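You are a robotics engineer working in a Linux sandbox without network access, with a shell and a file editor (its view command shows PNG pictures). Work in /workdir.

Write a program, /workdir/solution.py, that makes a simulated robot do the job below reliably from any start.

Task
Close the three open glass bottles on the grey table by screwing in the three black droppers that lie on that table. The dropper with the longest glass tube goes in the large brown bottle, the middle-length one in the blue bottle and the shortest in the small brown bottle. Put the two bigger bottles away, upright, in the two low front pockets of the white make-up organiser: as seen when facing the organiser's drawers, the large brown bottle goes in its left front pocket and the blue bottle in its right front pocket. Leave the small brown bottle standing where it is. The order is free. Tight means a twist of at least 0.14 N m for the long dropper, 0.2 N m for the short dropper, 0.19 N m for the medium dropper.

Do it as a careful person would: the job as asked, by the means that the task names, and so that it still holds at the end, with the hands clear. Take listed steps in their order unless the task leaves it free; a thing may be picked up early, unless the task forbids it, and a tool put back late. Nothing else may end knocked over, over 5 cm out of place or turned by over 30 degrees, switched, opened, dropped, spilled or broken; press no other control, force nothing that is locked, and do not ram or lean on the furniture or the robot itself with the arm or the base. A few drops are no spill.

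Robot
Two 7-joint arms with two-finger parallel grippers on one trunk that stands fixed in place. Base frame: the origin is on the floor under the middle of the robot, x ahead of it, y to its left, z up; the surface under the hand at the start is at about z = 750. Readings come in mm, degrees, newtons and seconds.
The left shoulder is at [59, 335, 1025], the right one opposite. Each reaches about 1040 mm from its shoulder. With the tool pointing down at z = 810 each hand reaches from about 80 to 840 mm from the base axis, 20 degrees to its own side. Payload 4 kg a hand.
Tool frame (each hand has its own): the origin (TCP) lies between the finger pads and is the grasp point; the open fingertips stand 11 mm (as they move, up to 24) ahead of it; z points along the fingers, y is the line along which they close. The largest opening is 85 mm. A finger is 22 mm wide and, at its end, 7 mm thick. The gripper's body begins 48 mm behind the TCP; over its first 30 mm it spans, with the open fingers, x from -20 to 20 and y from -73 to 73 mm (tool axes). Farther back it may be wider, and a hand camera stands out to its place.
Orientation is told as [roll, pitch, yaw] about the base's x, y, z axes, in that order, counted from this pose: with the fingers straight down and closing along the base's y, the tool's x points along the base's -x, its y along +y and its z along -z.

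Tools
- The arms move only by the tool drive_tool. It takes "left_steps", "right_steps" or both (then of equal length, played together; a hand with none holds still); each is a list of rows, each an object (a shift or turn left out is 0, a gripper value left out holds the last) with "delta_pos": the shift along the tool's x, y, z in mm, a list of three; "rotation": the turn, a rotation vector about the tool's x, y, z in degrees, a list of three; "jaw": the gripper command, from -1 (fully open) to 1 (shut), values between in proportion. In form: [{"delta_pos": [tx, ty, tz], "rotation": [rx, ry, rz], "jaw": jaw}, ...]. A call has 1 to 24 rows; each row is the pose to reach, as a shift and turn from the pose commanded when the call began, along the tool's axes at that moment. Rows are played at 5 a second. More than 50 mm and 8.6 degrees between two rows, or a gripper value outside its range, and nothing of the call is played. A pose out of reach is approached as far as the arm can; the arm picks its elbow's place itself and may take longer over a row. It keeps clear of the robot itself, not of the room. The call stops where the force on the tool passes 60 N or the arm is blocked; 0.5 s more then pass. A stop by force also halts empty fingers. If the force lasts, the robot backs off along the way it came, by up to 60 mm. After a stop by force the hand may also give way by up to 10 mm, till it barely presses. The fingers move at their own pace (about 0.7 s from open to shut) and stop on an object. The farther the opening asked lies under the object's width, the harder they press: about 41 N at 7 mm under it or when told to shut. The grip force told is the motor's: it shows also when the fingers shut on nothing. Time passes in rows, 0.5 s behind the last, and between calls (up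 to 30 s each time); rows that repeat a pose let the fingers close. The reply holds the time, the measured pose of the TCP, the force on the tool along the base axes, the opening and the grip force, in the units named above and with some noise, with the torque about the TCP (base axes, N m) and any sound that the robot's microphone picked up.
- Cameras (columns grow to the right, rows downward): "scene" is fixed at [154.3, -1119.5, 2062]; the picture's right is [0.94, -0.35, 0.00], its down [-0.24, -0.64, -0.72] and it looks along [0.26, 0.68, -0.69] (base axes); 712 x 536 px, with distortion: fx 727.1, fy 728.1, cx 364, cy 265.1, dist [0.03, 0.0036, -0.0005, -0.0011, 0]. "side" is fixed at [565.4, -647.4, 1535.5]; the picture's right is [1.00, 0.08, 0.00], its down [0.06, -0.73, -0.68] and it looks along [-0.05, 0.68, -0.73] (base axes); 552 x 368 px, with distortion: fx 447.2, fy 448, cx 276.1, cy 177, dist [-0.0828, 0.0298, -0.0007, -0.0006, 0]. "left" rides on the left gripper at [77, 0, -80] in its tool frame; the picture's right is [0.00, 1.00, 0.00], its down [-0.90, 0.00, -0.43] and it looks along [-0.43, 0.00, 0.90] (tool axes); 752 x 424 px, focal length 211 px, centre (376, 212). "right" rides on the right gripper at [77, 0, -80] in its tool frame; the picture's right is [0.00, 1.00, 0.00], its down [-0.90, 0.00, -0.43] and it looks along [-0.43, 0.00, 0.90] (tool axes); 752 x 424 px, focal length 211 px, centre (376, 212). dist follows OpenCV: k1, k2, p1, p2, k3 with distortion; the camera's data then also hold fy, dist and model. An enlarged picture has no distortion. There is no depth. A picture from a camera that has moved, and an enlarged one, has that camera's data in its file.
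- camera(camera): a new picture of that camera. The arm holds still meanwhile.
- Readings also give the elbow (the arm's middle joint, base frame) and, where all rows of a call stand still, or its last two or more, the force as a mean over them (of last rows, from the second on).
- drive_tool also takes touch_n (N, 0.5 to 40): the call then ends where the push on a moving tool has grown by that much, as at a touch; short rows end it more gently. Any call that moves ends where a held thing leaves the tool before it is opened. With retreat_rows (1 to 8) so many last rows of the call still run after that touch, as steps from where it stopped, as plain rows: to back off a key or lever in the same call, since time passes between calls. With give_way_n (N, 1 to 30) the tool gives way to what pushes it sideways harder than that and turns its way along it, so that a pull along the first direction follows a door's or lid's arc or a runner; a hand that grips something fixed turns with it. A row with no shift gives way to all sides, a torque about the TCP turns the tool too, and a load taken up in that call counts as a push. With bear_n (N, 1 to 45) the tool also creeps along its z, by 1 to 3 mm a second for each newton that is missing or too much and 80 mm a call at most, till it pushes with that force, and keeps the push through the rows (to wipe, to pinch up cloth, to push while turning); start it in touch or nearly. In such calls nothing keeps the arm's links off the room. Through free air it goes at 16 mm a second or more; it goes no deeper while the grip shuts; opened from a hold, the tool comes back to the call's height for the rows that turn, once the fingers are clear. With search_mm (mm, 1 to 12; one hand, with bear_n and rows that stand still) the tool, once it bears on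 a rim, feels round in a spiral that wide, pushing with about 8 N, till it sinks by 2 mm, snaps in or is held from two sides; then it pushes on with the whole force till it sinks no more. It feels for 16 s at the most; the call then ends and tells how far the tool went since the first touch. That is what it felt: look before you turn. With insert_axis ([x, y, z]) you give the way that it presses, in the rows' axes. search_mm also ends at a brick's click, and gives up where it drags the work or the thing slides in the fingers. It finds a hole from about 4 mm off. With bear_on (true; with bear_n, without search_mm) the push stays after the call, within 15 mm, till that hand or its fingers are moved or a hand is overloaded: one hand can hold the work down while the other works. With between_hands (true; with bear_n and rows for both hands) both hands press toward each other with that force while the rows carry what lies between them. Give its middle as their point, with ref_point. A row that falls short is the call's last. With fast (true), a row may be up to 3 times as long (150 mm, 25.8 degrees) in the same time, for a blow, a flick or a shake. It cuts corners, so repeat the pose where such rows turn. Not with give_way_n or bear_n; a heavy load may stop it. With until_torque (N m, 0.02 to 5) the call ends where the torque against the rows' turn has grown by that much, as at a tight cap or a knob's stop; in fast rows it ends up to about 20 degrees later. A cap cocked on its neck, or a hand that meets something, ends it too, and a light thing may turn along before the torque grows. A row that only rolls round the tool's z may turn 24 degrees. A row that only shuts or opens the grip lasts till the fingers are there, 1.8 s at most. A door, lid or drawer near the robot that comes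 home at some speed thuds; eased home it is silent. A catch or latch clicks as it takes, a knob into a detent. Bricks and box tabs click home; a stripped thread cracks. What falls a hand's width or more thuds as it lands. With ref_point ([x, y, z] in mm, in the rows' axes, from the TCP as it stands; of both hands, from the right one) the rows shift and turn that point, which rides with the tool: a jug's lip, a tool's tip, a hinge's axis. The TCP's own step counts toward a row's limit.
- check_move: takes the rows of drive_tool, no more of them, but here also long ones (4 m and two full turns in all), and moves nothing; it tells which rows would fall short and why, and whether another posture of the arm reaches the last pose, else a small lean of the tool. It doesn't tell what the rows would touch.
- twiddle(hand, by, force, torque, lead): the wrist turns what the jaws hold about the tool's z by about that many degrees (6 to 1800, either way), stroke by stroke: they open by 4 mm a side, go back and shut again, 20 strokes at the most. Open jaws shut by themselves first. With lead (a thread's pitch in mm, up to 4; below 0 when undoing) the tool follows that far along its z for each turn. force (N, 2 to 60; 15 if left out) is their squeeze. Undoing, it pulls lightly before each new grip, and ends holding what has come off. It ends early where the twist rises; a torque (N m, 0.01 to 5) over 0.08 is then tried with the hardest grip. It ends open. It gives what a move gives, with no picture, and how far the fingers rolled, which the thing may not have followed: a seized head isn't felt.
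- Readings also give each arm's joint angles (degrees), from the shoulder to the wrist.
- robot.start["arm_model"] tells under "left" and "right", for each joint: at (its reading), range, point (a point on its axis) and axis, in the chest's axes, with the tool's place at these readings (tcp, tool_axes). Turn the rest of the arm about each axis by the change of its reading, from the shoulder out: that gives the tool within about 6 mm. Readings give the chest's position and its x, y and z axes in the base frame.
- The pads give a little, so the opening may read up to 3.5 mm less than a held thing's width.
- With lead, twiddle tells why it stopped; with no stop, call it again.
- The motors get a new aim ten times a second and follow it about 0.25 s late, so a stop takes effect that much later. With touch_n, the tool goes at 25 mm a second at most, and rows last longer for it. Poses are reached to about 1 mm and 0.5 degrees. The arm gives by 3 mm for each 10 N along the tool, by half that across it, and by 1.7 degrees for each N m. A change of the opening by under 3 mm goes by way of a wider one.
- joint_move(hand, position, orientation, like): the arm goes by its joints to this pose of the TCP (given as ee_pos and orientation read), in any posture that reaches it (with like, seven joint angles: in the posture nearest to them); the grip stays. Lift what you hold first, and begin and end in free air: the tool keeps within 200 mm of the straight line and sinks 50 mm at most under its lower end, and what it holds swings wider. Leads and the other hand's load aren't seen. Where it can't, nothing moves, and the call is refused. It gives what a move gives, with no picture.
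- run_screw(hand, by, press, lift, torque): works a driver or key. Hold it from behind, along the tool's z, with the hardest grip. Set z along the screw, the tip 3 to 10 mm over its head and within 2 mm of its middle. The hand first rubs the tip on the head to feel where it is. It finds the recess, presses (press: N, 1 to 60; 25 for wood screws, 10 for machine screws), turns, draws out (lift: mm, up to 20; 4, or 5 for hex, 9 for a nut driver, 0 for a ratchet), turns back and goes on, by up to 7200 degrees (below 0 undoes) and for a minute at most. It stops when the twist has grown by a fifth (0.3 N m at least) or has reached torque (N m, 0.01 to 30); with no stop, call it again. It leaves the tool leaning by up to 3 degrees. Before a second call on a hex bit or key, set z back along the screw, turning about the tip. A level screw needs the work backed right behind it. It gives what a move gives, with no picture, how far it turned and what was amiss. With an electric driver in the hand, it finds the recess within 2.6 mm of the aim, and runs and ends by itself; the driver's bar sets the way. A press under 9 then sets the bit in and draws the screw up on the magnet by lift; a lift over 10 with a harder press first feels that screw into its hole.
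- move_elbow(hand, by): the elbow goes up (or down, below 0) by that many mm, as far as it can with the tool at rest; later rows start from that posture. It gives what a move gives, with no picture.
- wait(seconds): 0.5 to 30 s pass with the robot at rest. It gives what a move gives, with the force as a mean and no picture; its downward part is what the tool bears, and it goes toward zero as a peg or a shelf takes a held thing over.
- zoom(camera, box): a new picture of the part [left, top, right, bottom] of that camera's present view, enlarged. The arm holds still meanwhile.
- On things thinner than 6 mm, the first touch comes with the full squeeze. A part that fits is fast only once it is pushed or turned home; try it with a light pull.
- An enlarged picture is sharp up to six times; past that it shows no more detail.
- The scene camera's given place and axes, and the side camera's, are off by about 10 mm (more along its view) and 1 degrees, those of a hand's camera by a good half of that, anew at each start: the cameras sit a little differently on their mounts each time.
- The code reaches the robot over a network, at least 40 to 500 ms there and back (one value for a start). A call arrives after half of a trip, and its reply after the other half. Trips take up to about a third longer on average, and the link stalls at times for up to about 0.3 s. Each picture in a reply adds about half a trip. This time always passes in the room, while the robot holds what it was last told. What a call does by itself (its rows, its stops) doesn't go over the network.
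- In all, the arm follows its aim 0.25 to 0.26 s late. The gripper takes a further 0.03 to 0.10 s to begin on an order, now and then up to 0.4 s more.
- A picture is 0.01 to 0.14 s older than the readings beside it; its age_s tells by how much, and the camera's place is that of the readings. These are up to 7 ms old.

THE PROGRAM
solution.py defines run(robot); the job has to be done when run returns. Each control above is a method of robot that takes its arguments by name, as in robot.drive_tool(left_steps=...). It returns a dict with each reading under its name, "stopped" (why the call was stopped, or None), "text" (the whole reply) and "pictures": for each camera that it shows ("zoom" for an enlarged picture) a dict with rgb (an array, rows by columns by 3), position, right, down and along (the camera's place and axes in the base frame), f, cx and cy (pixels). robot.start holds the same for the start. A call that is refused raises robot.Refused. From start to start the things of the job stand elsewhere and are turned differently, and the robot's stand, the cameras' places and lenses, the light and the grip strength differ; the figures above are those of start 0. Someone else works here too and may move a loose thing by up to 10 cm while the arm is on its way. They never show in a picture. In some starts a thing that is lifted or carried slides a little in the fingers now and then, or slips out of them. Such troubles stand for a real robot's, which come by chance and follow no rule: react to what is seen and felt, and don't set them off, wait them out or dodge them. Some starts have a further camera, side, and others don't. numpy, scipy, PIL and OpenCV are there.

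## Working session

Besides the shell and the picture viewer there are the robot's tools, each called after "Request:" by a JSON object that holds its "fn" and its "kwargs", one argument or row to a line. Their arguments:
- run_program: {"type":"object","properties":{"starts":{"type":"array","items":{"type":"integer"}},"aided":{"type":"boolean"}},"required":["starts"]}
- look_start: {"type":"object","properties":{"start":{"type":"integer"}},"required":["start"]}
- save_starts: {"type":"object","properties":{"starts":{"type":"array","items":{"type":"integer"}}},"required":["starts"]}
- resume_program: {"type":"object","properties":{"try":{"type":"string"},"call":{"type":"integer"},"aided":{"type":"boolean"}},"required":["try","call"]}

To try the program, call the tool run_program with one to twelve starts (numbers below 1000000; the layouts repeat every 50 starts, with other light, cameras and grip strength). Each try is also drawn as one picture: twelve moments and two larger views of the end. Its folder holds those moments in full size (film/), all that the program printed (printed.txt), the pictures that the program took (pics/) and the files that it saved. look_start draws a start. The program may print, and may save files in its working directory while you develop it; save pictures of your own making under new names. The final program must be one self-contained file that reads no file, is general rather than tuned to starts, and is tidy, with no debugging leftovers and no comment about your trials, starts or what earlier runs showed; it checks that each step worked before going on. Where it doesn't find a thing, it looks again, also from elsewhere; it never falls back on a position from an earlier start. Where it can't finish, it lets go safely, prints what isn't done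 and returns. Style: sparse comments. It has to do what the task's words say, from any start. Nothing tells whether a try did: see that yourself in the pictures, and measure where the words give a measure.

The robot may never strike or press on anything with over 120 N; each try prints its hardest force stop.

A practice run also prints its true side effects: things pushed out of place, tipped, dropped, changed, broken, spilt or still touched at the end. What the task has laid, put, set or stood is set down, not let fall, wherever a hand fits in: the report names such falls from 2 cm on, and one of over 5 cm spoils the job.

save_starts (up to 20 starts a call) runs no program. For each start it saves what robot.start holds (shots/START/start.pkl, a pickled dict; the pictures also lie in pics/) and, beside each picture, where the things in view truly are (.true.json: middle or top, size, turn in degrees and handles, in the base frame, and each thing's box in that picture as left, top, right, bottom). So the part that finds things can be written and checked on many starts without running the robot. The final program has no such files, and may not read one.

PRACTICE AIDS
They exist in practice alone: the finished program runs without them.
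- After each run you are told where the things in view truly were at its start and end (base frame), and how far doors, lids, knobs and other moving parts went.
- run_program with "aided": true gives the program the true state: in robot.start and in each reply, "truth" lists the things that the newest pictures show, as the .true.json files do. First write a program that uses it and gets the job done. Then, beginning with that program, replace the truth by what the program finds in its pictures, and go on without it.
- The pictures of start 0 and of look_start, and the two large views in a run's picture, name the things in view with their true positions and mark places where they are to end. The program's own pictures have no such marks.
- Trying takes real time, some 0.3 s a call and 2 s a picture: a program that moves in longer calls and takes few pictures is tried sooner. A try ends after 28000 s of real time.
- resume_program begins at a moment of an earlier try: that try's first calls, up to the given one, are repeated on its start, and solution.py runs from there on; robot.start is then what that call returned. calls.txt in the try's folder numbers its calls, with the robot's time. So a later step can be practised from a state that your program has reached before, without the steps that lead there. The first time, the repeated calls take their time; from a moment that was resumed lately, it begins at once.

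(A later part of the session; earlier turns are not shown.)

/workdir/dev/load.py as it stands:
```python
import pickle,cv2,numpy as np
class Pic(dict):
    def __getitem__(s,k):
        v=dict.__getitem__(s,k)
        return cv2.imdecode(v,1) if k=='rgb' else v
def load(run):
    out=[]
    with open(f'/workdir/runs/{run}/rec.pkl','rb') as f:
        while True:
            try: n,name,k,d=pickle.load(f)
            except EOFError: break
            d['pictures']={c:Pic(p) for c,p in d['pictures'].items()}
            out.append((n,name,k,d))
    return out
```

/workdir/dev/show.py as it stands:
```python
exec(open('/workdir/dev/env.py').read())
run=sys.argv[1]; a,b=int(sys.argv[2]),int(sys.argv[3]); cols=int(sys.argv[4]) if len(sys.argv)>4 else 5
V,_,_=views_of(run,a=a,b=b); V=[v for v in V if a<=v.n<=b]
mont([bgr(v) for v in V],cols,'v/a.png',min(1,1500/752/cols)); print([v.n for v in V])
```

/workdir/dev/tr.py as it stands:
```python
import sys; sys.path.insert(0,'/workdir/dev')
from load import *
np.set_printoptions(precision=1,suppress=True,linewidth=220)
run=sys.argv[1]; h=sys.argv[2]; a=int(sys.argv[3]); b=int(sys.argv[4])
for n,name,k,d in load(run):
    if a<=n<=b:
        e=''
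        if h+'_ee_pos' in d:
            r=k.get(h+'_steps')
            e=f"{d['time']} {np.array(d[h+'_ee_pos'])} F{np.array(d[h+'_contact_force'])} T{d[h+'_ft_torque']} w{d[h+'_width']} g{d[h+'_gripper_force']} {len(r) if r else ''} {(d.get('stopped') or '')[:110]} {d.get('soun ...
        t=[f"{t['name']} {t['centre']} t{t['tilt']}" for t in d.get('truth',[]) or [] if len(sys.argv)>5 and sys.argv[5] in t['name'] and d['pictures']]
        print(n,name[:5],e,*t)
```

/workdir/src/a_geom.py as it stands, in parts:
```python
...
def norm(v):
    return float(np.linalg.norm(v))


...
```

Request:
{"fn": "run_program", "kwargs": {
  "starts": [24,25,26,27,28,29,50,51,52,53],
  "aided": true
}}

```text
start 24: the program ran to its end; ended at 990 s after 582 calls; force stops 0; side effects: none; picture: runs/027_start24/film.png
truly, at the start (base frame, mm): large dropper bottle middle [772.0, 50.0, 805.0], turned -70.0 degrees; lavender bottle middle [712.0, -188.0, 789.0], turned -102.0 degrees; slim dropper bottle middle [753.0, -53.0, 779.0], turned 118.0 degrees; organiser left front pocket top [909.0, 20.0, 757.0], turned -90.0 degrees; organiser right front pocket top [909.0, -249.0, 757.0], turned -90.0 degrees; long dropper middle [596.0, 110.0, 758.0], turned -90.0 degrees; medium dropper middle [579.0, -230.0, 760.0], turned -90.0 degrees; short dropper middle [634.0, -35.0, 761.0], turned 165.0 degrees
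truly, at the end (base frame, mm): large dropper bottle middle [907.0, 25.0, 812.0], turned -65.0 degrees; lavender bottle middle [907.0, -250.0, 796.0], turned -103.0 degrees; slim dropper bottle middle [753.0, -52.0, 779.0], turned 119.0 degrees; organiser left front pocket top [909.0, 20.0, 757.0], turned -90.0 degrees; organiser right front pocket top [909.0, -249.0, 757.0], turned -90.0 degrees
truly, parts that move: organiser lid turns from 0 (shut) to 67 (open) degrees: -0 at the start, -0 to -0 on the way, -0 at the end; organiser top drawer slides from 0 (shut) to 140 (open) mm: 0 at the start, 0 to 0 on the way, 0 at the end; swivel mirror turns from 0 (shut) to 180 (open) degrees: 124.1 at the start, 124.1 to 124.2 on the way, 124.2 at the end; organiser bottom drawer slides from 0 (shut) to 140 (open) mm: 0 at the start, 0 to 0 on the way, 0 at the end; oil pump slides from 0 (shut) to 15 (open) mm: -0 at the start, -0 to -0 on the way, -0 at the end
221 403s TROUBLE the large brown bottle slid or met something, and was set down on the way
581 990s END [(True, np.True_), (True, np.True_), (True, True)]

start 25: the program ran to its end; ended at 944 s after 509 calls; force stops 0; side effects: none; picture: runs/027_start25/film.png
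truly, at the start (base frame, mm): large dropper bottle middle [715.0, 145.0, 805.0], turned 22.0 degrees; lavender bottle middle [677.0, -57.0, 789.0], turned 27.0 degrees; slim dropper bottle middle [722.0, 71.0, 779.0], turned 172.0 degrees; long dropper middle [546.0, 160.0, 758.0], turned -90.0 degrees; medium dropper middle [529.0, -180.0, 760.0], turned -90.0 degrees; short dropper middle [584.0, 15.0, 761.0], turned 165.0 degrees; perfume cap middle [864.0, 27.0, 909.0], turned -82.0 degrees; perfume bottle middle [864.0, 27.0, 861.0], turned -82.0 degrees
truly, at the end (base frame, mm): large dropper bottle middle [858.0, 149.0, 812.0], turned 22.0 degrees; lavender bottle middle [858.0, -124.0, 796.0], turned 26.0 degrees; slim dropper bottle middle [724.0, 71.0, 779.0], turned 172.0 degrees; organiser right front pocket top [859.0, -124.0, 757.0], turned -90.0 degrees
truly, parts that move: organiser lid turns from 0 (shut) to 67 (open) degrees: -0 at the start, -0 to -0 on the way, -0 at the end; organiser top drawer slides from 0 (shut) to 140 (open) mm: 0 at the start, 0 to 0 on the way, 0 at the end; swivel mirror turns from 0 (shut) to 180 (open) degrees: 124.1 at the start, 124.1 to 124.2 on the way, 124.2 at the end; organiser bottom drawer slides from 0 (shut) to 140 (open) mm: 0 at the start, 0 to 0 on the way, 0 at the end; oil pump slides from 0 (shut) to 15 (open) mm: -0 at the start, -0 to -0 on the way, -0 at the end
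509 944s END [(True, np.True_), (True, np.True_), (True, True)]

start 26: the program ran to its end; ended at 1046 s after 649 calls; force stops 0; side effects: none; picture: runs/027_start26/film.png
truly, at the start (base frame, mm): large dropper bottle middle [679.0, 89.0, 805.0], turned -121.0 degrees; lavender bottle middle [632.0, -118.0, 789.0], turned 42.0 degrees; slim dropper bottle middle [681.0, -45.0, 779.0], turned 163.0 degrees; long dropper middle [496.0, 160.0, 758.0], turned -90.0 degrees; medium dropper middle [480.0, -180.0, 760.0], turned -90.0 degrees; short dropper middle [534.0, 15.0, 761.0], turned 165.0 degrees; perfume cap middle [814.0, -51.0, 909.0], turned -82.0 degrees
truly, at the end (base frame, mm): large dropper bottle middle [810.0, 71.0, 812.0], turned -123.0 degrees; lavender bottle middle [809.0, -203.0, 796.0], turned 36.0 degrees; slim dropper bottle middle [680.0, -45.0, 779.0], turned 156.0 degrees; organiser right front pocket top [809.0, -202.0, 757.0], turned -90.0 degrees; glass stirring rod middle [565.0, -700.0, 753.0], turned -82.0 degrees
truly, parts that move: organiser lid turns from 0 (shut) to 67 (open) degrees: -0 at the start, -0 to -0 on the way, -0 at the end; organiser top drawer slides from 0 (shut) to 140 (open) mm: 0 at the start, 0 to 0 on the way, 0 at the end; swivel mirror turns from 0 (shut) to 180 (open) degrees: 124.1 at the start, 124.1 to 124.2 on the way, 124.2 at the end; organiser bottom drawer slides from 0 (shut) to 140 (open) mm: 0 at the start, 0 to 0 on the way, 0 at the end
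649 1046s END [(True, np.True_), (True, np.True_), (True, True)]

start 27: the program ran to its end; ended at 991 s after 572 calls; force stops 0; side effects: none; picture: runs/027_start27/film.png
truly, at the start (base frame, mm): large dropper bottle middle [713.0, 15.0, 805.0], turned 22.0 degrees; lavender bottle middle [693.0, -197.0, 789.0], turned -8.0 degrees; slim dropper bottle middle [734.0, -104.0, 779.0], turned -143.0 degrees; organiser left front pocket top [859.0, -23.0, 757.0], turned -90.0 degrees; organiser right front pocket top [859.0, -292.0, 757.0], turned -90.0 degrees; medium dropper middle [529.0, -180.0, 760.0], turned -90.0 degrees; long dropper middle [546.0, 160.0, 758.0], turned -90.0 degrees; short dropper middle [584.0, 15.0, 761.0], turned 165.0 degrees
truly, at the end (base frame, mm): large dropper bottle middle [857.0, -18.0, 812.0], turned 22.0 degrees; lavender bottle middle [857.0, -293.0, 796.0], turned 2.0 degrees; slim dropper bottle middle [735.0, -103.0, 779.0], turned -146.0 degrees; organiser right front pocket top [859.0, -292.0, 757.0], turned -90.0 degrees
truly, parts that move: organiser lid turns from 0 (shut) to 67 (open) degrees: -0 at the start, -0 to -0 on the way, -0 at the end; organiser top drawer slides from 0 (shut) to 140 (open) mm: 0 at the start, 0 to 0 on the way, 0 at the end; swivel mirror turns from 0 (shut) to 180 (open) degrees: 124.1 at the start, 124.1 to 124.2 on the way, 124.2 at the end; organiser bottom drawer slides from 0 (shut) to 140 (open) mm: 0 at the start, 0 to 0 on the way, 0 at the end; oil pump slides from 0 (shut) to 15 (open) mm: -0 at the start, -0 to -0 on the way, -0 at the end
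367 642s TROUBLE the blue bottle slid or met something, and was set down on the way
572 991s END [(True, np.True_), (True, np.True_), (True, True)]

start 28: the program ran to its end; ended at 885 s after 521 calls; force stops 0; side effects: none; picture: runs/027_start28/film.png
truly, at the start (base frame, mm): large dropper bottle middle [707.0, 129.0, 805.0], turned -169.0 degrees; lavender bottle middle [650.0, -123.0, 789.0], turned -104.0 degrees; slim dropper bottle middle [710.0, 6.0, 779.0], turned 108.0 degrees; organiser left front pocket top [859.0, 100.0, 757.0], turned -90.0 degrees; organiser right front pocket top [859.0, -169.0, 757.0], turned -90.0 degrees; long dropper middle [546.0, 210.0, 758.0], turned -90.0 degrees; short dropper middle [584.0, 65.0, 761.0], turned 165.0 degrees; medium dropper middle [530.0, -130.0, 760.0], turned -90.0 degrees; perfume cap middle [863.0, -18.0, 909.0], turned -82.0 degrees; perfume bottle middle [863.0, -18.0, 861.0], turned -82.0 degrees; organiser lid middle [893.0, -34.0, 870.0], turned to -0.0 degrees (shut 0.0, open 67.0)
truly, at the end (base frame, mm): large dropper bottle middle [859.0, 104.0, 812.0], turned -169.0 degrees; lavender bottle middle [861.0, -171.0, 796.0], turned -104.0 degrees; slim dropper bottle middle [712.0, 4.0, 779.0], turned 106.0 degrees; organiser left front pocket top [859.0, 100.0, 757.0], turned -90.0 degrees; organiser right front pocket top [859.0, -169.0, 757.0], turned -90.0 degrees; glass stirring rod middle [615.0, -650.0, 753.0], turned -82.0 degrees
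truly, parts that move: organiser lid turns from 0 (shut) to 67 (open) degrees: -0 at the start, -0 to -0 on the way, -0 at the end; organiser top drawer slides from 0 (shut) to 140 (open) mm: 0 at the start, 0 to 0 on the way, 0 at the end; swivel mirror turns from 0 (shut) to 180 (open) degrees: 124.1 at the start, 124.1 to 124.2 on the way, 124.2 at the end; organiser bottom drawer slides from 0 (shut) to 140 (open) mm: 0 at the start, 0 to 0 on the way, 0 at the end
521 885s END [(True, np.True_), (True, np.True_), (True, True)]

start 29: the program ran to its end; ended at 1124 s after 599 calls; force stops 0; side effects: none; picture: runs/027_start29/film.png
truly, at the start (base frame, mm): large dropper bottle middle [679.0, 96.0, 805.0], turned 168.0 degrees; lavender bottle middle [620.0, -138.0, 789.0], turned 113.0 degrees; slim dropper bottle middle [661.0, 13.0, 779.0], turned -77.0 degrees; long dropper middle [546.0, 160.0, 758.0], turned -90.0 degrees; short dropper middle [584.0, 15.0, 761.0], turned 165.0 degrees; medium dropper middle [529.0, -180.0, 760.0], turned -90.0 degrees; perfume cap middle [815.0, -15.0, 909.0], turned -82.0 degrees; perfume bottle middle [815.0, -15.0, 861.0], turned -82.0 degrees; organiser lid middle [845.0, -31.0, 870.0], turned to -0.0 degrees (shut 0.0, open 67.0); swivel mirror middle [898.0, -31.0, 988.0], turned to 124.1 degrees (shut 0.0, open 180.0); organiser top drawer middle [848.0, -31.0, 830.0], slid to 0.0 (shut 0.0, open 140.0)
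truly, at the end (base frame, mm): large dropper bottle middle [811.0, 106.0, 812.0], turned 166.0 degrees; lavender bottle middle [811.0, -166.0, 796.0], turned 112.0 degrees; slim dropper bottle middle [661.0, 13.0, 779.0], turned -83.0 degrees; organiser right front pocket top [811.0, -166.0, 757.0], turned -90.0 degrees
truly, parts that move: organiser lid turns from 0 (shut) to 67 (open) degrees: -0 at the start, -0 to -0 on the way, -0 at the end; swivel mirror turns from 0 (shut) to 180 (open) degrees: 124.1 at the start, 124.1 to 124.2 on the way, 124.2 at the end; organiser top drawer slides from 0 (shut) to 140 (open) mm: 0 at the start, 0 to 0 on the way, 0 at the end; organiser bottom drawer slides from 0 (shut) to 140 (open) mm: 0 at the start, 0 to 0 on the way, 0 at the end
599 1124s END [(True, np.True_), (True, np.True_), (True, True)]

start 50: the program ran to its end; ended at 1179 s after 630 calls; force stops 0; side effects: none; picture: runs/027_start50/film.png
truly, at the start (base frame, mm): large dropper bottle middle [701.0, 87.0, 805.0], turned -22.0 degrees; lavender bottle middle [655.0, -124.0, 789.0], turned -72.0 degrees; slim dropper bottle middle [686.0, -44.0, 779.0], turned 50.0 degrees; organiser right front pocket top [809.0, -202.0, 757.0], turned -90.0 degrees; long dropper middle [496.0, 160.0, 758.0], turned -90.0 degrees; medium dropper middle [480.0, -180.0, 760.0], turned -90.0 degrees; short dropper middle [534.0, 15.0, 761.0], turned 165.0 degrees
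truly, at the end (base frame, mm): large dropper bottle middle [808.0, 73.0, 812.0], turned -23.0 degrees; lavender bottle middle [811.0, -204.0, 796.0], turned -74.0 degrees; slim dropper bottle middle [687.0, -45.0, 779.0], turned 50.0 degrees; organiser right front pocket top [809.0, -202.0, 757.0], turned -90.0 degrees; glass stirring rod middle [565.0, -700.0, 753.0], turned -82.0 degrees
truly, parts that move: organiser lid turns from 0 (shut) to 67 (open) degrees: -0 at the start, -0 to -0 on the way, -0 at the end; organiser top drawer slides from 0 (shut) to 140 (open) mm: 0 at the start, 0 to 0 on the way, 0 at the end; swivel mirror turns from 0 (shut) to 180 (open) degrees: 124.1 at the start, 124.1 to 124.2 on the way, 124.2 at the end; organiser bottom drawer slides from 0 (shut) to 140 (open) mm: 0 at the start, 0 to 0 on the way, 0 at the end; oil pump slides from 0 (shut) to 15 (open) mm: -0 at the start, -0 to -0 on the way, -0 at the end
162 290s TROUBLE the tube of the long dropper does not go into the bottle
627 1178s END [(True, np.True_), (True, np.True_), (True, True)]

start 51: the program ran to its end; ended at 1073 s after 583 calls; force stops 0; side effects: none; picture: runs/027_start51/film.png
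truly, at the start (base frame, mm): large dropper bottle middle [729.0, 129.0, 805.0], turned 31.0 degrees; lavender bottle middle [669.0, -105.0, 789.0], turned 110.0 degrees; slim dropper bottle middle [726.0, 61.0, 779.0], turned -20.0 degrees; organiser left front pocket top [859.0, 154.0, 757.0], turned -90.0 degrees; medium dropper middle [529.0, -230.0, 760.0], turned -90.0 degrees; long dropper middle [546.0, 110.0, 758.0], turned -90.0 degrees; short dropper middle [584.0, -35.0, 761.0], turned 165.0 degrees
truly, at the end (base frame, mm): large dropper bottle middle [861.0, 156.0, 812.0], turned 26.0 degrees; lavender bottle middle [858.0, -117.0, 796.0], turned 112.0 degrees; slim dropper bottle middle [727.0, 61.0, 779.0], turned -25.0 degrees; organiser left front pocket top [859.0, 154.0, 757.0], turned -90.0 degrees; organiser right front pocket top [859.0, -115.0, 757.0], turned -90.0 degrees
truly, parts that move: organiser lid turns from 0 (shut) to 67 (open) degrees: -0 at the start, -0 to -0 on the way, -0 at the end; organiser top drawer slides from 0 (shut) to 140 (open) mm: 0 at the start, 0 to 0 on the way, 0 at the end; swivel mirror turns from 0 (shut) to 180 (open) degrees: 124.1 at the start, 124.1 to 124.2 on the way, 124.2 at the end; organiser bottom drawer slides from 0 (shut) to 140 (open) mm: 0 at the start, 0 to 0 on the way, 0 at the end; oil pump slides from 0 (shut) to 15 (open) mm: -0 at the start, -0 to -0 on the way, -0 at the end
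583 1073s END [(True, np.True_), (True, np.True_), (True, True)]

start 52: the program ran to its end; ended at 1016 s after 545 calls; force stops 0; side effects: none; picture: runs/027_start52/film.png
truly, at the start (base frame, mm): large dropper bottle middle [789.0, -14.0, 805.0], turned 14.0 degrees; lavender bottle middle [741.0, -254.0, 789.0], turned 139.0 degrees; slim dropper bottle middle [797.0, -136.0, 779.0], turned -37.0 degrees; organiser right front pocket top [909.0, -316.0, 757.0], turned -90.0 degrees; long dropper middle [596.0, 110.0, 758.0], turned -90.0 degrees; short dropper middle [634.0, -35.0, 761.0], turned 165.0 degrees; medium dropper middle [579.0, -230.0, 760.0], turned -90.0 degrees
truly, at the end (base frame, mm): large dropper bottle middle [908.0, -44.0, 812.0], turned 14.0 degrees; lavender bottle middle [907.0, -318.0, 796.0], turned 140.0 degrees; slim dropper bottle middle [797.0, -135.0, 779.0], turned -39.0 degrees; organiser right front pocket top [909.0, -316.0, 757.0], turned -90.0 degrees
truly, parts that move: organiser lid turns from 0 (shut) to 67 (open) degrees: -0 at the start, -0 to -0 on the way, -0 at the end; organiser top drawer slides from 0 (shut) to 140 (open) mm: 0 at the start, 0 to 0 on the way, 0 at the end; organiser bottom drawer slides from 0 (shut) to 140 (open) mm: 0 at the start, 0 to 0 on the way, 0 at the end; swivel mirror turns from 0 (shut) to 180 (open) degrees: 124.1 at the start, 124.1 to 124.2 on the way, 124.2 at the end
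543 1016s END [(True, np.True_), (True, np.True_), (True, True)]

start 53: the program ran to its end; ended at 1111 s after 549 calls; force stops 0; side effects: none; picture: runs/027_start53/film.png
truly, at the start (base frame, mm): large dropper bottle middle [722.0, 151.0, 805.0], turned -70.0 degrees; lavender bottle middle [705.0, -117.0, 789.0], turned 29.0 degrees; slim dropper bottle middle [726.0, 28.0, 779.0], turned -20.0 degrees; organiser left front pocket top [859.0, 121.0, 757.0], turned -90.0 degrees; organiser right front pocket top [859.0, -148.0, 757.0], turned -90.0 degrees; long dropper middle [546.0, 110.0, 758.0], turned -90.0 degrees; medium dropper middle [530.0, -230.0, 760.0], turned -90.0 degrees; short dropper middle [584.0, -35.0, 761.0], turned 165.0 degrees; perfume cap middle [864.0, 3.0, 909.0], turned -82.0 degrees
truly, at the end (base frame, mm): large dropper bottle middle [860.0, 123.0, 812.0], turned -71.0 degrees; lavender bottle middle [863.0, -150.0, 796.0], turned 28.0 degrees; slim dropper bottle middle [727.0, 27.0, 779.0], turned -23.0 degrees; organiser left front pocket top [859.0, 121.0, 757.0], turned -90.0 degrees; organiser right front pocket top [859.0, -147.0, 757.0], turned -90.0 degrees
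truly, parts that move: organiser lid turns from 0 (shut) to 67 (open) degrees: -0 at the start, -0 to -0 on the way, -0 at the end; organiser top drawer slides from 0 (shut) to 140 (open) mm: 0 at the start, 0 to 0 on the way, 0 at the end; swivel mirror turns from 0 (shut) to 180 (open) degrees: 124.1 at the start, 124.1 to 124.2 on the way, 124.2 at the end; organiser bottom drawer slides from 0 (shut) to 140 (open) mm: 0 at the start, 0 to 0 on the way, 0 at the end; oil pump slides from 0 (shut) to 15 (open) mm: -0 at the start, -0 to -0 on the way, -0 at the end
549 1110s END [(True, np.True_), (True, np.True_), (True, True)]
```

```bash
cd /workdir && sed -n 1,60p runs/027_start50/log.txt | cut -c1-260; echo; for s in 24 25 26 27 28 29 50 51 52 53; do echo $s $(grep -c collar runs/027_start$s/log.txt) $(grep -c 'tube in' runs/027_start$s/log.txt); grep ' grip ' runs/027_start$s/log.txt | cut -c1-200; done
```

```text
10 28s   spot large brown bottle left [699.8  89.8 750. ] 65.3 |T10 [701.0, 87.0, 805.0] y-22.0 t0
11 28s   spot blue bottle left [ 656.2 -120.3  750. ] 67.2 |T11 [655.0, -124.0, 789.0] y-72.0 t0
12 28s   spot small brown bottle left [686.1 -40.5 750. ] 74.7 |T12 [686.0, -44.0, 779.0] y50.0 t0
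81 142s tubes [57.  89.5 36. ]
87 155s   spot large brown bottle right [701.1  87.1 750. ] 62.0 |T87 [701.0, 87.0, 805.0] y-22.0 t0
88 155s   spot blue bottle right [ 655.1 -124.3  750. ] 55.3 |T88 [655.0, -124.0, 789.0] y-72.0 t0
89 155s   spot small brown bottle right [686.1 -44.2 750. ] 71.2 |T89 [686.0, -44.0, 779.0] y50.0 t0
89 155s survey left=[-0.9  0.6 -2.8  0.   0.6  0.4] right=[-0.6 -5.  -0.8 -0.2 -0.2 -0.5] 749.9 [764.  -66.5 749.9]
89 155s step large brown bottle
91 175s station worker=right holder=left hold=[-50.  78.  70.] lean=45.0 first=90.0 stroke=60.0 second=40.0 back=[-61.3 -51.4  -0. ] ease=36.6 hover=[ 701.1   87.1 1020.6]
104 199s dropper [470.7 159.8 760.7  -0.1   5. ] |T104 [496.0, 160.0, 758.0] y-90.0 t85
114 226s   spot large brown bottle left [700.3  86.9 750. ] 64.7 |T114 [701.0, 87.0, 805.0] y-22.0 t0
117 229s   spot large brown bottle left [700.7  87.1 750. ] 76.0 |T117 [701.0, 87.0, 805.0] y-22.0 t0
126 240s   spot large brown bottle left [701.   86.4 750. ] 61.1 |T126 [701.0, 87.0, 806.0] y-23.0 t0
135 254s grip [-3.6 -0.7 25.3] [-0.629, -0.05, 0.775] 3.1 -4.8 |T135 [702.0, 84.0, 943.0] y-168.0 t2 err [-0.  -1.6  3.9]
138 259s tube in [-0.2 -0.1 86.3]
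142 265s tube in [ 1.1 -3.3 66. ]
149 273s tube in [-1.6  1.9 85.7]
156 281s tube in [ 1.4  2.7 86. ]
160 286s tube in [-3.  -2.  85.1]
162 290s TROUBLE the tube of the long dropper does not go into the bottle
the tube of the long dropper does not go into the bottle
168 306s refused right [ -3.8  34.5 -51.6  90.5  48.8  26.4 -27.9] [-10.6  47.7 -54.3 114.4 -55.5 -29.1 -98.8]
169 310s refused right [ -6.9  39.9 -54.1  98.2  19.3   8.1 -59.1] [-10.6  47.7 -54.3 114.4 -55.5 -29.1 -98.8]
183 360s   spot large brown bottle left [699.7  87.2 750. ] 66.1 |T183 [701.0, 88.0, 805.0] y-23.0 t0
184 360s   spot blue bottle left [ 654.7 -124.9  750. ] 67.2 |T184 [655.0, -124.0, 789.0] y-72.0 t0
185 360s   spot small brown bottle left [685.4 -44.5 750. ] 74.7 |T185 [686.0, -44.0, 779.0] y50.0 t0
197 360s step large brown bottle
199 385s station worker=right holder=left hold=[-50.  78.  70.] lean=45.0 first=90.0 stroke=60.0 second=40.0 back=[-61.3 -51.4  -0. ] ease=36.3 hover=[ 699.7   87.2 1020.6]
215 418s dropper [608.6 -34.1 761.3  36.    5.4] |T215 [630.0, -18.0, 758.0] y-54.0 t84
219 424s refused right [ -14.5   40.3  -53.1  120.3  -51.4  -23.5 -104.8] [ -7.5  37.6 -60.   91.3  60.5  30.4 -36.7]
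227 447s   spot large brown bottle left [700.   87.7 750. ] 64.7 |T227 [701.0, 88.0, 805.0] y-23.0 t0
230 450s   spot large brown bottle left [700.4  87.9 750. ] 76.0 |T230 [701.0, 88.0, 805.0] y-23.0 t0
237 460s   spot large brown bottle left [701.1  87.1 750. ] 60.0 |T237 [701.0, 88.0, 805.0] y-23.0 t0
246 474s grip [-3.7  0.1 27.1] [-0.646, 0.003, 0.763] 3.1 1.2 |T246 [701.0, 88.0, 939.0] y177.0 t1 err [ 0.9 -0.1 -1.3]
249 483s tube in [ 0.2 -0.7  3.4]
254 489s collar [-0.4  0.9 -7.5]
297 568s stroke 444.8 |T297 [701.0, 87.0, 823.0] y90.0 t0
307 580s twist [25.] |T307 [701.0, 88.0, 823.0] y88.0 t0
313 589s step large brown bottle
322 618s   spot large brown bottle left [701.3  87.9 750. ] 67.7 |T322 [701.0, 88.0, 805.0] y-23.0 t0
325 620s   spot large brown bottle left [701.2  87.7 750. ] 68.4 |T325 [701.0, 88.0, 805.0] y-23.0 t0
332 630s   leg 21.4 None
333 631s   leg 21.4 None
334 634s   leg 21.4 None
335 636s   leg 21.4 None
337 644s down 0.4 True 21.4
341 648s   spot large brown bottle left [808.6  72.3 756.4] 61.5 |T341 [808.0, 73.0, 812.0] y-23.0 t0
341 648s step blue bottle
343 656s station worker=left holder=right hold=[60. 78. 40.] lean=45.0 first=-20.0 stroke=60.0 second=-70.0 back=[-27.4  75.2  -0. ] ease=34.5 hover=[ 654.7 -124.9  956.6]
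359 681s dropper [ 468.3 -180.1  761.5   -0.     0.2] |T359 [480.0, -180.0, 760.0] y-90.0 t90
371 708s   spot blue bottle right [ 654.9 -123.8  750. ] 49.1 |T371 [655.0, -124.0, 789.0] y-72.0 t0
374 711s   spot blue bottle right [ 655.2 -124.6  750. ] 44.4 |T374 [655.0, -124.0, 789.0] y-72.0 t0
380 718s   spot blue bottle right [ 656.2 -124.4  750. ] 30.6 |T380 [656.0, -124.0, 790.0] y-73.0 t0
389 732s grip [-3.6 -0.  26.1] [-0.703, 0.003, 0.711] 2.6 0.1 |T389 [655.0, -124.0, 890.0] y63.0 t0 err [ 2.1  0.  -1.7]
394 742s tube in [ 1.  -0.8  3.4]
399 748s collar [-0.  -0.3 -7.1]
441 828s stroke 439.9 |T441 [655.0, -124.0, 807.0] y-16.0 t0
464 855s twist [27.  26.5 30.5] |T464 [655.0, -124.0, 807.0] y-22.0 t0
470 865s step blue bottle

24 3 3
123 250s grip [-4.8 -0.2 25. ] [-0.639, 0.003, 0.769] 2.5 -5.1 |T123 [772.0, 49.0, 939.0] y171.0 t0 err [ 0.7  0.  -0.9]
316 558s grip [-6.  -0.  23.7] [-0.713, 0.001, 0.701] 2.8 -9.6 |T316 [709.0, -187.0, 892.0] y49.0 t1 err [-0.  -0.1  0. ]
477 818s grip [-5.3  0.  24.7] [-0.727, 0.002, 0.686] 2.7 0.6 |T477 [752.0, -52.0, 861.0] y-15.0 t2 err [-0.9  0.1 -0.3]
25 3 3
133 257s grip [-3.8 -0.1 26.2] [-0.646, 0.008, 0.763] 2.6 -1.8 |T133 [714.0, 144.0, 939.0] y-180.0 t0 err [ 1.1  0.  -0.9]
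271 509s grip [-3.7  0.1 25.9] [-0.714, 0.011, 0.7] 2.2 -1.1 |T271 [676.0, -57.0, 890.0] y72.0 t0 err [ 2.   0.4 -1.5]
411 768s grip [-2.9  0.  26.2] [-0.711, 0.004, 0.703] 2.6 1.4 |T411 [722.0, 72.0, 860.0] y-17.0 t0 err [ 1.2 -0.  -0.5]
26 3 3
174 277s grip [-4.1 -0.1 25.5] [-0.636, -0.008, 0.771] 2.7 0.9 |T174 [679.0, 89.0, 939.0] y180.0 t1 err [ 0.6 -0.2 -0.8]
342 552s grip [-4.1 -0.  26.3] [-0.714, -0.001, 0.7] 2.3 -3.1 |T342 [632.0, -117.0, 891.0] y67.0 t1 err [ 1.3  0.5 -0.9]
522 852s grip [-4.6  0.  25.7] [-0.756, 0.005, 0.655] 3.3 0.4 |T522 [680.0, -44.0, 861.0] y-5.0 t5 err [0.2 0.1 0.2]
27 3 3
125 235s grip [-4.6 -0.2 25.4] [-0.584, -0.001, 0.812] 2.9 -0.8 |T125 [712.0, 16.0, 942.0] y166.0 t4 err [-1.   0.1  0.6]
267 481s grip [-2.8  0.1 26.9] [-0.705, -0.001, 0.709] 2.3 0.4 |T267 [694.0, -196.0, 890.0] y55.0 t1 err [ 1.7  0.5 -1.2]
450 795s grip [-2.5 -0.5 26.9] [-0.719, -0.012, 0.695] 2.9 2.4 |T450 [735.0, -104.0, 859.0] y-17.0 t0 err [ 2.1 -0.3 -1. ]
28 3 3
134 240s grip [-3.6  0.1 26.4] [-0.654, 0.013, 0.757] 2.6 0.4 |T134 [707.0, 129.0, 939.0] y-179.0 t1 err [ 1.1  0.1 -0.8]
278 475s grip [-4.5 -0.2 26. ] [-0.701, -0.001, 0.713] 2.5 -3.9 |T278 [650.0, -122.0, 891.0] y177.0 t0 err [ 1.  -0.1 -1.6]
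408 710s grip [-4.   0.2 25.6] [-0.695, 0.011, 0.719] 3.0 2.1 |T408 [711.0, 5.0, 861.0] y-11.0 t0 err [ 0.4  0.2 -1.1]
29 3 3
138 290s grip [-3.4  0.  26.2] [-0.655, 0.01, 0.756] 2.6 -4.3 |T138 [679.0, 96.0, 939.0] y171.0 t1 err [ 1.7  0.4 -0.9]
287 574s grip [-3.8  0.2 26.9] [-0.715, -0.004, 0.699] 2.7 1.1 |T287 [620.0, -138.0, 891.0] y58.0 t0 err [ 1.2  0.5 -1.3]
490 928s grip [-4.8  0.1 26.4] [-0.732, 0.003, 0.682] 2.9 0.6 |T490 [661.0, 13.0, 862.0] y-13.0 t1 err [-1.  -0.1  0.4]
50 3 8
135 254s grip [-3.6 -0.7 25.3] [-0.629, -0.05, 0.775] 3.1 -4.8 |T135 [702.0, 84.0, 943.0] y-168.0 t2 err [-0.  -1.6  3.9]
246 474s grip [-3.7  0.1 27.1] [-0.646, 0.003, 0.763] 3.1 1.2 |T246 [701.0, 88.0, 939.0] y177.0 t1 err [ 0.9 -0.1 -1.3]
389 732s grip [-3.6 -0.  26.1] [-0.703, 0.003, 0.711] 2.6 0.1 |T389 [655.0, -124.0, 890.0] y63.0 t0 err [ 2.1  0.  -1.7]
540 1013s grip [-3.3 -0.  26.5] [-0.716, -0.003, 0.698] 2.6 1.9 |T540 [686.0, -43.0, 860.0] y-2.0 t0 err [ 1.  -0.1 -0.4]
51 3 3
128 268s grip [-3.7 -0.  26.2] [-0.643, 0.0, 0.766] 2.4 -1.6 |T128 [729.0, 129.0, 940.0] y178.0 t0 err [ 0.2 -0.1 -0.1]
288 555s grip [-4.3 -0.1 25.7] [-0.708, 0.014, 0.706] 2.4 -0.1 |T288 [669.0, -105.0, 892.0] y69.0 t0 err [ 0.4  0.1 -1.4]
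458 862s grip [-5.2  0.1 24.6] [-0.713, 0.01, 0.702] 2.8 1.9 |T458 [725.0, 63.0, 860.0] y-14.0 t1 err [ 0.3 -0.2 -1.3]
52 3 3
125 264s grip [-4.  -0.1 26. ] [-0.65, 0.005, 0.76] 2.0 -3.1 |T125 [789.0, -15.0, 939.0] y171.0 t1 err [ 0.9  0.2 -0.8]
260 513s grip [-4.3  0.2 26.8] [-0.71, 0.0, 0.704] 2.2 -2.9 |T260 [741.0, -254.0, 891.0] y79.0 t0 err [ 0.7  0.  -1. ]
401 761s grip [-4.   0.  26.7] [-0.706, -0.01, 0.708] 1.9 0.6 |T401 [796.0, -136.0, 860.0] y8.0 t0 err [ 0.8 -0.4 -0.5]
53 4 3
128 290s grip [-3.8 -0.1 26.6] [-0.636, -0.01, 0.772] 2.8 0.9 |T128 [723.0, 152.0, 940.0] y169.0 t0 err [ 0.4 -0.3 -0.4]
261 562s grip [-3.1 -0.  26.8] [-0.705, -0.006, 0.709] 1.9 3.1 |T261 [706.0, -118.0, 890.0] y72.0 t0 err [ 1.1  0.6 -1.6]
437 899s grip [-3.3 -0.1 26.3] [-0.709, -0.007, 0.705] 3.0 4.9 |T437 [727.0, 27.0, 859.0] y-7.0 t0 err [ 0.6 -0.3 -1.6]
```

```bash
cd /workdir && python dev/tr.py 027_start50 right 100 166 'long dropper' | cut -c1-230; python dev/show.py 027_start50 126 136 3
```

```text
100 wait 192.6 [449.  160.6 854.9] F[0.3 0.4 0.3] T[-0.01, 0.01, -0.01] w42.0 g0.1   
101 zoom  long dropper [496.0, 160.0, 758.0] t85
102 drive 196.9 [448.6 161.8 783.7] F[ 0.   0.4 -0.7] T[-0.01, -0.01, 0.0] w42.0 g0.1 4  
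103 drive 198.0 [449.9 159.8 784.3] F[-0.1 -0.4  0. ] T[0.01, -0.01, 0.0] w42.0 g0.0 1  
104 drive 199.1 [450.  159.8 776.6] F[-0.5  0.2 -0.8] T[0.0, -0.01, -0.03] w42.0 g0.0 1  
105 drive 200.4 [450.3 159.8 776.5] F[-0.7  0.2  0.4] T[0.01, -0.02, -0.02] w21.3 g43.6 1  
106 drive 202.0 [448.9 159.1 812.2] F[ 0.5 -0.2  1.6] T[0.01, 0.05, -0.02] w21.3 g43.9 4  
107 drive 203.5 [450.2 159.1 847.6] F[ 0.2 -0.1 -0.3] T[0.0, -0.01, 0.01] w21.3 g7.6 4  
108 joint 211.2 [ 629.6   27.3 1044.8] F[ 0.6 -0.4  0.5] T[-0.05, -0.02, 0.0] w21.3 g43.9   
109 drive 212.6 [ 629.6   27.2 1044.6] F[-0.1 -1.  -0.7] T[0.02, 0.01, 0.0] w21.3 g44.0   
110 joint 217.8 [ 629.7   27.1 1044.6] F[0.2 0.5 0.2] T[0.02, 0.02, 0.0] w21.3 g43.6   
111 joint 222.8 [ 629.6   27.2 1044.6] F[-0.9 -0.2 -0.7] T[0.03, 0.0, 0.03] w21.3 g44.0   
112 joint 224.7 [ 629.7   27.  1044.7] F[ 1.3  0.6 -0.4] T[0.01, 0.01, 0.0] w21.3 g43.7   
113 wait 225.9 [ 629.6   27.2 1044.6] F[ 0.4  0.1 -1.1] T[0.01, 0.0, 0.04] w21.3 g43.9   
114 zoom  long dropper [643.0, 38.0, 999.0] t6
115 drive 227.8 [ 629.6   27.1 1044.7] F[-0.1 -0.2  0.1] T[0.03, 0.02, -0.01] w21.3 g43.6   
116 wait 229.0 [ 629.6   27.1 1044.6] F[-0.2 -0.1 -0.1] T[0.01, 0.01, 0.01] w21.3 g43.9   
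117 zoom  long dropper [643.0, 38.0, 999.0] t6
118 drive 231.7 [ 629.6   27.1 1044.6] F[ 0.6 -0.2  0.4] T[-0.03, -0.02, -0.02] w21.3 g43.9   
119 drive 232.7 [ 629.6   27.2 1044.6] F[ 0.7 -0.3 -0.1] T[0.01, 0.0, 0.0] w21.3 g43.9   
120 drive 233.6 [ 629.6   27.2 1044.6] F[ 0.1  1.1 -0.1] T[0.02, 0.01, 0.0] w21.3 g43.9   
121 drive 235.0 [ 629.6   27.1 1044.6] F[ 0.2 -0.2  0. ] T[-0.01, 0.0, 0.03] w21.3 g44.0   
122 drive 236.0 [ 629.6   27.2 1044.6] F[-0.4  0.1 -0.1] T[0.0, 0.01, 0.0] w21.3 g43.8   
123 drive 236.9 [ 629.6   27.2 1044.6] F[-0.6  0.1 -0.5] T[-0.01, -0.01, -0.01] w21.3 g44.2   
124 drive 237.8 [ 629.6   27.2 1044.6] F[-0.2 -0.2  0.7] T[-0.03, -0.01, 0.0] w21.3 g43.6   
125 drive 239.7 [ 629.6   27.2 1044.6] F[-0.7  0.4  0.4] T[0.03, -0.01, -0.03] w21.3 g43.6   
126 zoom  long dropper [643.0, 38.0, 999.0] t6
127 drive 244.2 [ 691.3   77.2 1042.1] F[-0.3  0.2 -0.7] T[-0.01, 0.02, -0.01] w21.3 g44.0 6  
128 wait 245.4 [ 691.3   77.  1042.5] F[-0.7  0.1 -0.8] T[0.01, 0.0, 0.0] w21.3 g43.7   
129 zoom  long dropper [702.0, 86.0, 996.0] t1
130 drive 248.8 [691.7  76.1 986.8] F[ 0.  -0.5  0. ] T[-0.02, -0.03, 0.02] w21.3 g44.0 4  
131 wait 250.0 [691.8  76.  987.3] F[-0.2  0.7 -0.7] T[-0.01, 0.0, 0.02] w21.3 g43.9   
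132 zoom  long dropper [703.0, 85.0, 940.0] t1
133 drive 252.9 [702.1  72.9 986.3] F[-0.2  0.1 -0.3] T[0.0, 0.0, 0.0] w20.6 g43.8 8  
134 wait 254.1 [702.4  72.6 986.7] F[ 0.1 -0.7  0. ] T[0.01, -0.03, 0.01] w20.6 g44.0   
135 zoom  long dropper [702.0, 84.0, 943.0] t2
136 drive 256.1 [702.7  71.4 980.1] F[ 0.1 -0.6  0.5] T[0.02, -0.01, 0.02] w20.6 g43.8 1  
137 drive 257.1 [700.8  73.4 981.1] F[ 0.2 -0.4  1.1] T[-0.02, 0.04, 0.04] w20.6 g43.8 1  
138 drive 258.9 [700.9  73.1 969.1] F[0.5 0.  1.1] T[-0.03, -0.02, -0.01] w20.6 g43.8 24 stopped in row 5 (right hand): the force on the tool changed by as much as was asked; the commanded pose now l 
139 drive 260.0 [700.4  74.6 979. ] F[ 0.3  0.2 -0.7] T[-0.03, 0.01, 0.01] w20.6 g43.7 2  
140 drive 261.0 [701.4  71.5 979.9] F[0.  0.9 0.7] T[-0.05, -0.01, -0.01] w20.6 g44.6 1  
141 drive 261.9 [703.   70.6 981.5] F[-0.6 -0.9 -0.3] T[0.03, 0.0, -0.04] w20.6 g43.1 1  
142 drive 264.7 [701.9  70.2 949. ] F[ 0.3 -2.6  1.6] T[-0.15, -0.02, 0.0] w20.6 g43.9 24 stopped in row 11 (right hand): the force on the tool changed by as much as was asked; the commanded pose now  
143 drive 266.3 [701.   71.6 980.5] F[ 0.   1.2 -1. ] T[-0.01, 0.02, -0.02] w20.6 g44.0 4  
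144 drive 267.2 [700.1  74.3 980.2] F[-0.4  0.1  1.1] T[0.01, -0.02, -0.01] w20.6 g43.8 1  
145 drive 268.1 [700.5  74.9 979. ] F[ 0.2  0.8 -0.2] T[0.03, 0.01, -0.01] w20.6 g43.9 1  
146 drive 269.1 [698.8  74.6 980.3] F[ 0.   0.6 -0.6] T[0.01, 0.01, 0.02] w20.6 g44.1 1  
147 drive 270.0 [699.3  77.1 980.5] F[0.1 0.7 0.5] T[0.01, -0.03, 0.02] w20.6 g43.9 1  
148 drive 271.0 [698.8  75.5 980.6] F[ 0.1 -0.2  0.1] T[-0.03, 0.04, -0.02] w20.6 g43.9 1  
149 drive 272.9 [699.2  75.1 968.5] F[-0.9  0.4  0.7] T[0.06, 0.04, 0.0] w20.6 g44.1 24 stopped in row 6 (right hand): the force on the tool changed by as much as was asked; the commanded pose now l 
150 drive 274.0 [698.9  74.8 981. ] F[-1.3 -0.5  0. ] T[-0.01, 0.0, -0.02] w20.6 g43.5 2  
151 drive 274.9 [701.9  75.3 979.6] F[ 0.3 -0.4  1.1] T[0.02, -0.01, 0.03] w20.6 g43.3 1  
152 drive 275.9 [702.6  76.3 980.7] F[0.6 0.2 0.3] T[0.01, -0.02, 0.01] w20.6 g43.6 1  
153 drive 276.8 [702.5  76.2 980.3] F[ 0.4 -0.3 -0.6] T[-0.01, 0.01, 0.03] w20.6 g43.6 1  
154 drive 278.0 [703.8  74.8 980.5] F[ 0.4 -0.7 -0.2] T[-0.04, 0.02, 0.0] w20.6 g43.8 1  
155 drive 278.9 [703.   74.6 981. ] F[ 0.5 -0.1 -1. ] T[0.0, -0.01, 0.0] w20.6 g44.0 1  
156 drive 280.8 [702.2  76.1 968.9] F[-0.9  0.3  1.1] T[0.04, -0.03, 0.0] w20.6 g44.3 24 stopped in row 6 (right hand): the force on the tool changed by as much as was asked; the commanded pose now l 
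157 drive 281.9 [702.8  75.1 980.6] F[ 0.8 -0.6  0.4] T[0.02, -0.02, 0.03] w20.6 g43.6 2  
158 drive 282.8 [699.6  72.3 981.3] F[-0.5 -0.5  0.2] T[0.03, 0.03, 0.0] w20.6 g43.9 1  
159 drive 283.8 [698.9  71.4 980. ] F[0.2 0.4 0.7] T[-0.05, -0.04, 0.0] w20.6 g44.4 1  
160 drive 285.5 [697.7  71.2 967.9] F[-1.2 -0.8  0.3] T[-0.03, -0.01, -0.05] w20.6 g43.8 24 stopped in row 5 (right hand): the force on the tool changed by as much as was asked; the commanded pose now l 
161 drive 287.8 [ 699.5   71.7 1042.8] F[ 1.  -0.5  0.3] T[0.0, 0.02, 0.02] w20.6 g43.7 8  
162 drive 290.3 [ 630.5   27.5 1044.2] F[ 0.4 -0.1  0.3] T[0.02, 0.0, 0.02] w20.6 g44.3 8  
163 drive 291.4 [ 630.1   27.8 1044.3] F[ 0.6 -0.3  0.2] T[0.04, -0.02, 0.01] w20.6 g44.0   
164 drive 293.0 [ 630.    27.9 1044.2] F[-0.3 -0.1 -0.3] T[-0.02, 0.01, 0.03] w20.6 g43.6   
165 drive 294.5 [ 630.    27.8 1044.2] F[ 1.  -0.3  0.2] T[0.01, 0.03, 0.0] w20.6 g43.8   
166 joint 296.6 [ 629.9   27.9 1044.3] F[ 0.5 -0.2 -0.4] T[-0.01, 0.01, 0.0] w20.6 g44.0   
[126, 129, 132, 135]
```

View /workdir/v/a.png

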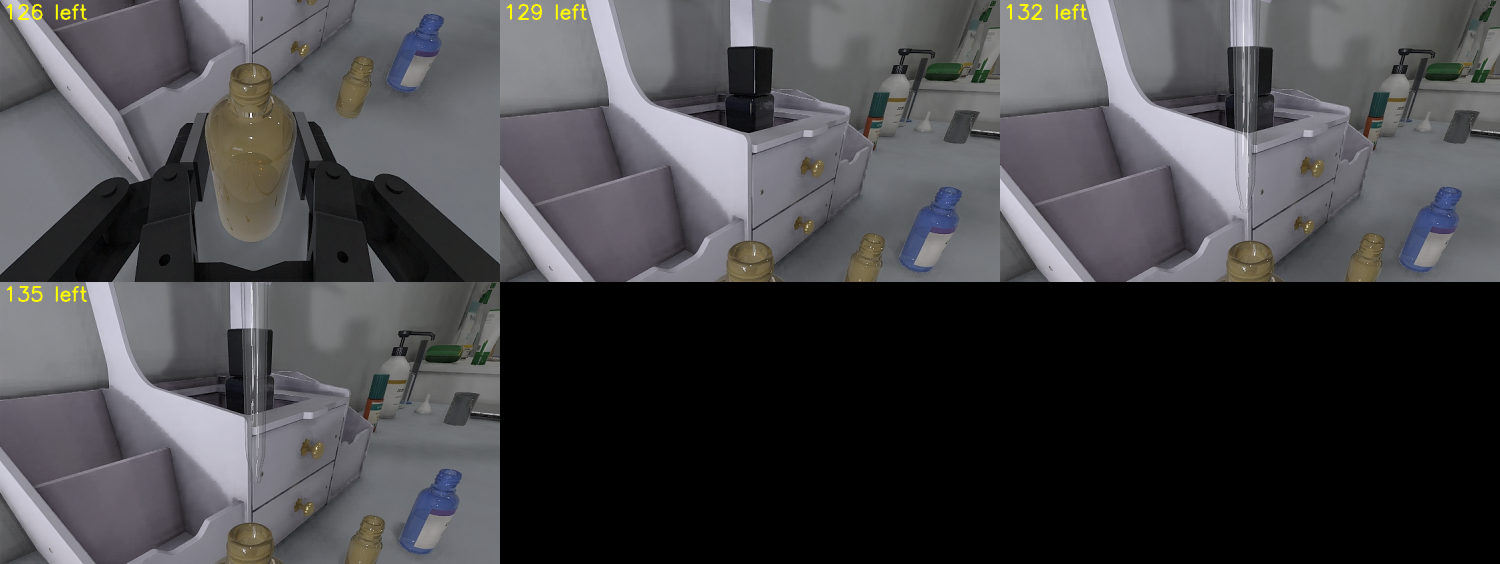

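```bash
cd /workdir && cat dev/load.py && cat > dev/moved.py <<'E'
import sys,glob,os,pickle; import numpy as np
for p in sorted(sum([glob.glob('/workdir/runs/'+g) for g in sys.argv[1:]],[])):
    if not os.path.exists(p+'/rec.pkl'): continue
    first={}; told=set(); out=[]; st={}
    with open(p+'/rec.pkl','rb') as f:
        while True:
            try: n,name,k,d=pickle.load(f)
            except EOFError: break
            st.update(d)
            for t in d.get('truth',[]) or []:
                c=np.array(t['centre'],float); first.setdefault(t['name'],c)
                if t['name'] not in told and np.linalg.norm(c-first[t['name']])>6:
                    told.add(t['name'])
                    near=min(np.linalg.norm(np.array(st[h+'_ee_pos'])-c) for h in('left','right'))
                    if c[2]-first[t['name']][2]<20 and not(c[2]-first[t['name']][2]>5): out.append(f"{n}:{t['name']} {first[t['name']]}->{c} near{near:.0f}")
    print(os.path.basename(p),out)
E
python dev/moved.py '02[237]_*' '02[01]_*'
```

```text
import pickle,cv2,numpy as np
class Pic(dict):
    def __getitem__(s,k):
        v=dict.__getitem__(s,k)
        return cv2.imdecode(v,1) if k=='rgb' else v
def load(run):
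    out=[]
    with open(f'/workdir/runs/{run}/rec.pkl','rb') as f:
        while True:
            try: n,name,k,d=pickle.load(f)
            except EOFError: break
            d['pictures']={c:Pic(p) for c,p in d['pictures'].items()}
            out.append((n,name,k,d))
    return outTraceback (most recent call last):
  File "/workdir/dev/moved.py", line 11, in <module>
    c=np.array(t['centre'],float); first.setdefault(t['name'],c)
               ~^^^^^^^^^^
KeyError: 'centre'
```

```bash
cd /workdir && sed -i "s/c=np.array(t\['centre'\],float)/c=np.array(t.get('centre',t.get('top')),float)/" dev/moved.py && python dev/moved.py '02[237]_*' '02[01]_*' | cut -c1-330
```

```text
020_start2 []
020_start3 []
020_start4 []
020_start5 []
020_start6 []
020_start7 []
020_start8 []
020_start9 []
021_start6 []
022_start10 []
022_start11 []
022_start12 []
022_start13 []
022_start14 []
022_start15 []
022_start16 []
022_start17 []
022_start6 []
022_start8 []
023_start13 []
023_start15 []
023_start16 []
023_start18 []
023_start19 []
023_start20 ['390:lavender bottle [ 648. -155.  789.]->[ 714. -267.  794.] near67']
023_start21 []
023_start22 []
023_start23 []
023_start6 []
027_start24 []
027_start25 []
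027_start26 []
027_start27 []
027_start28 []
027_start29 []
027_start50 []
027_start51 []
027_start52 []
027_start53 []
```

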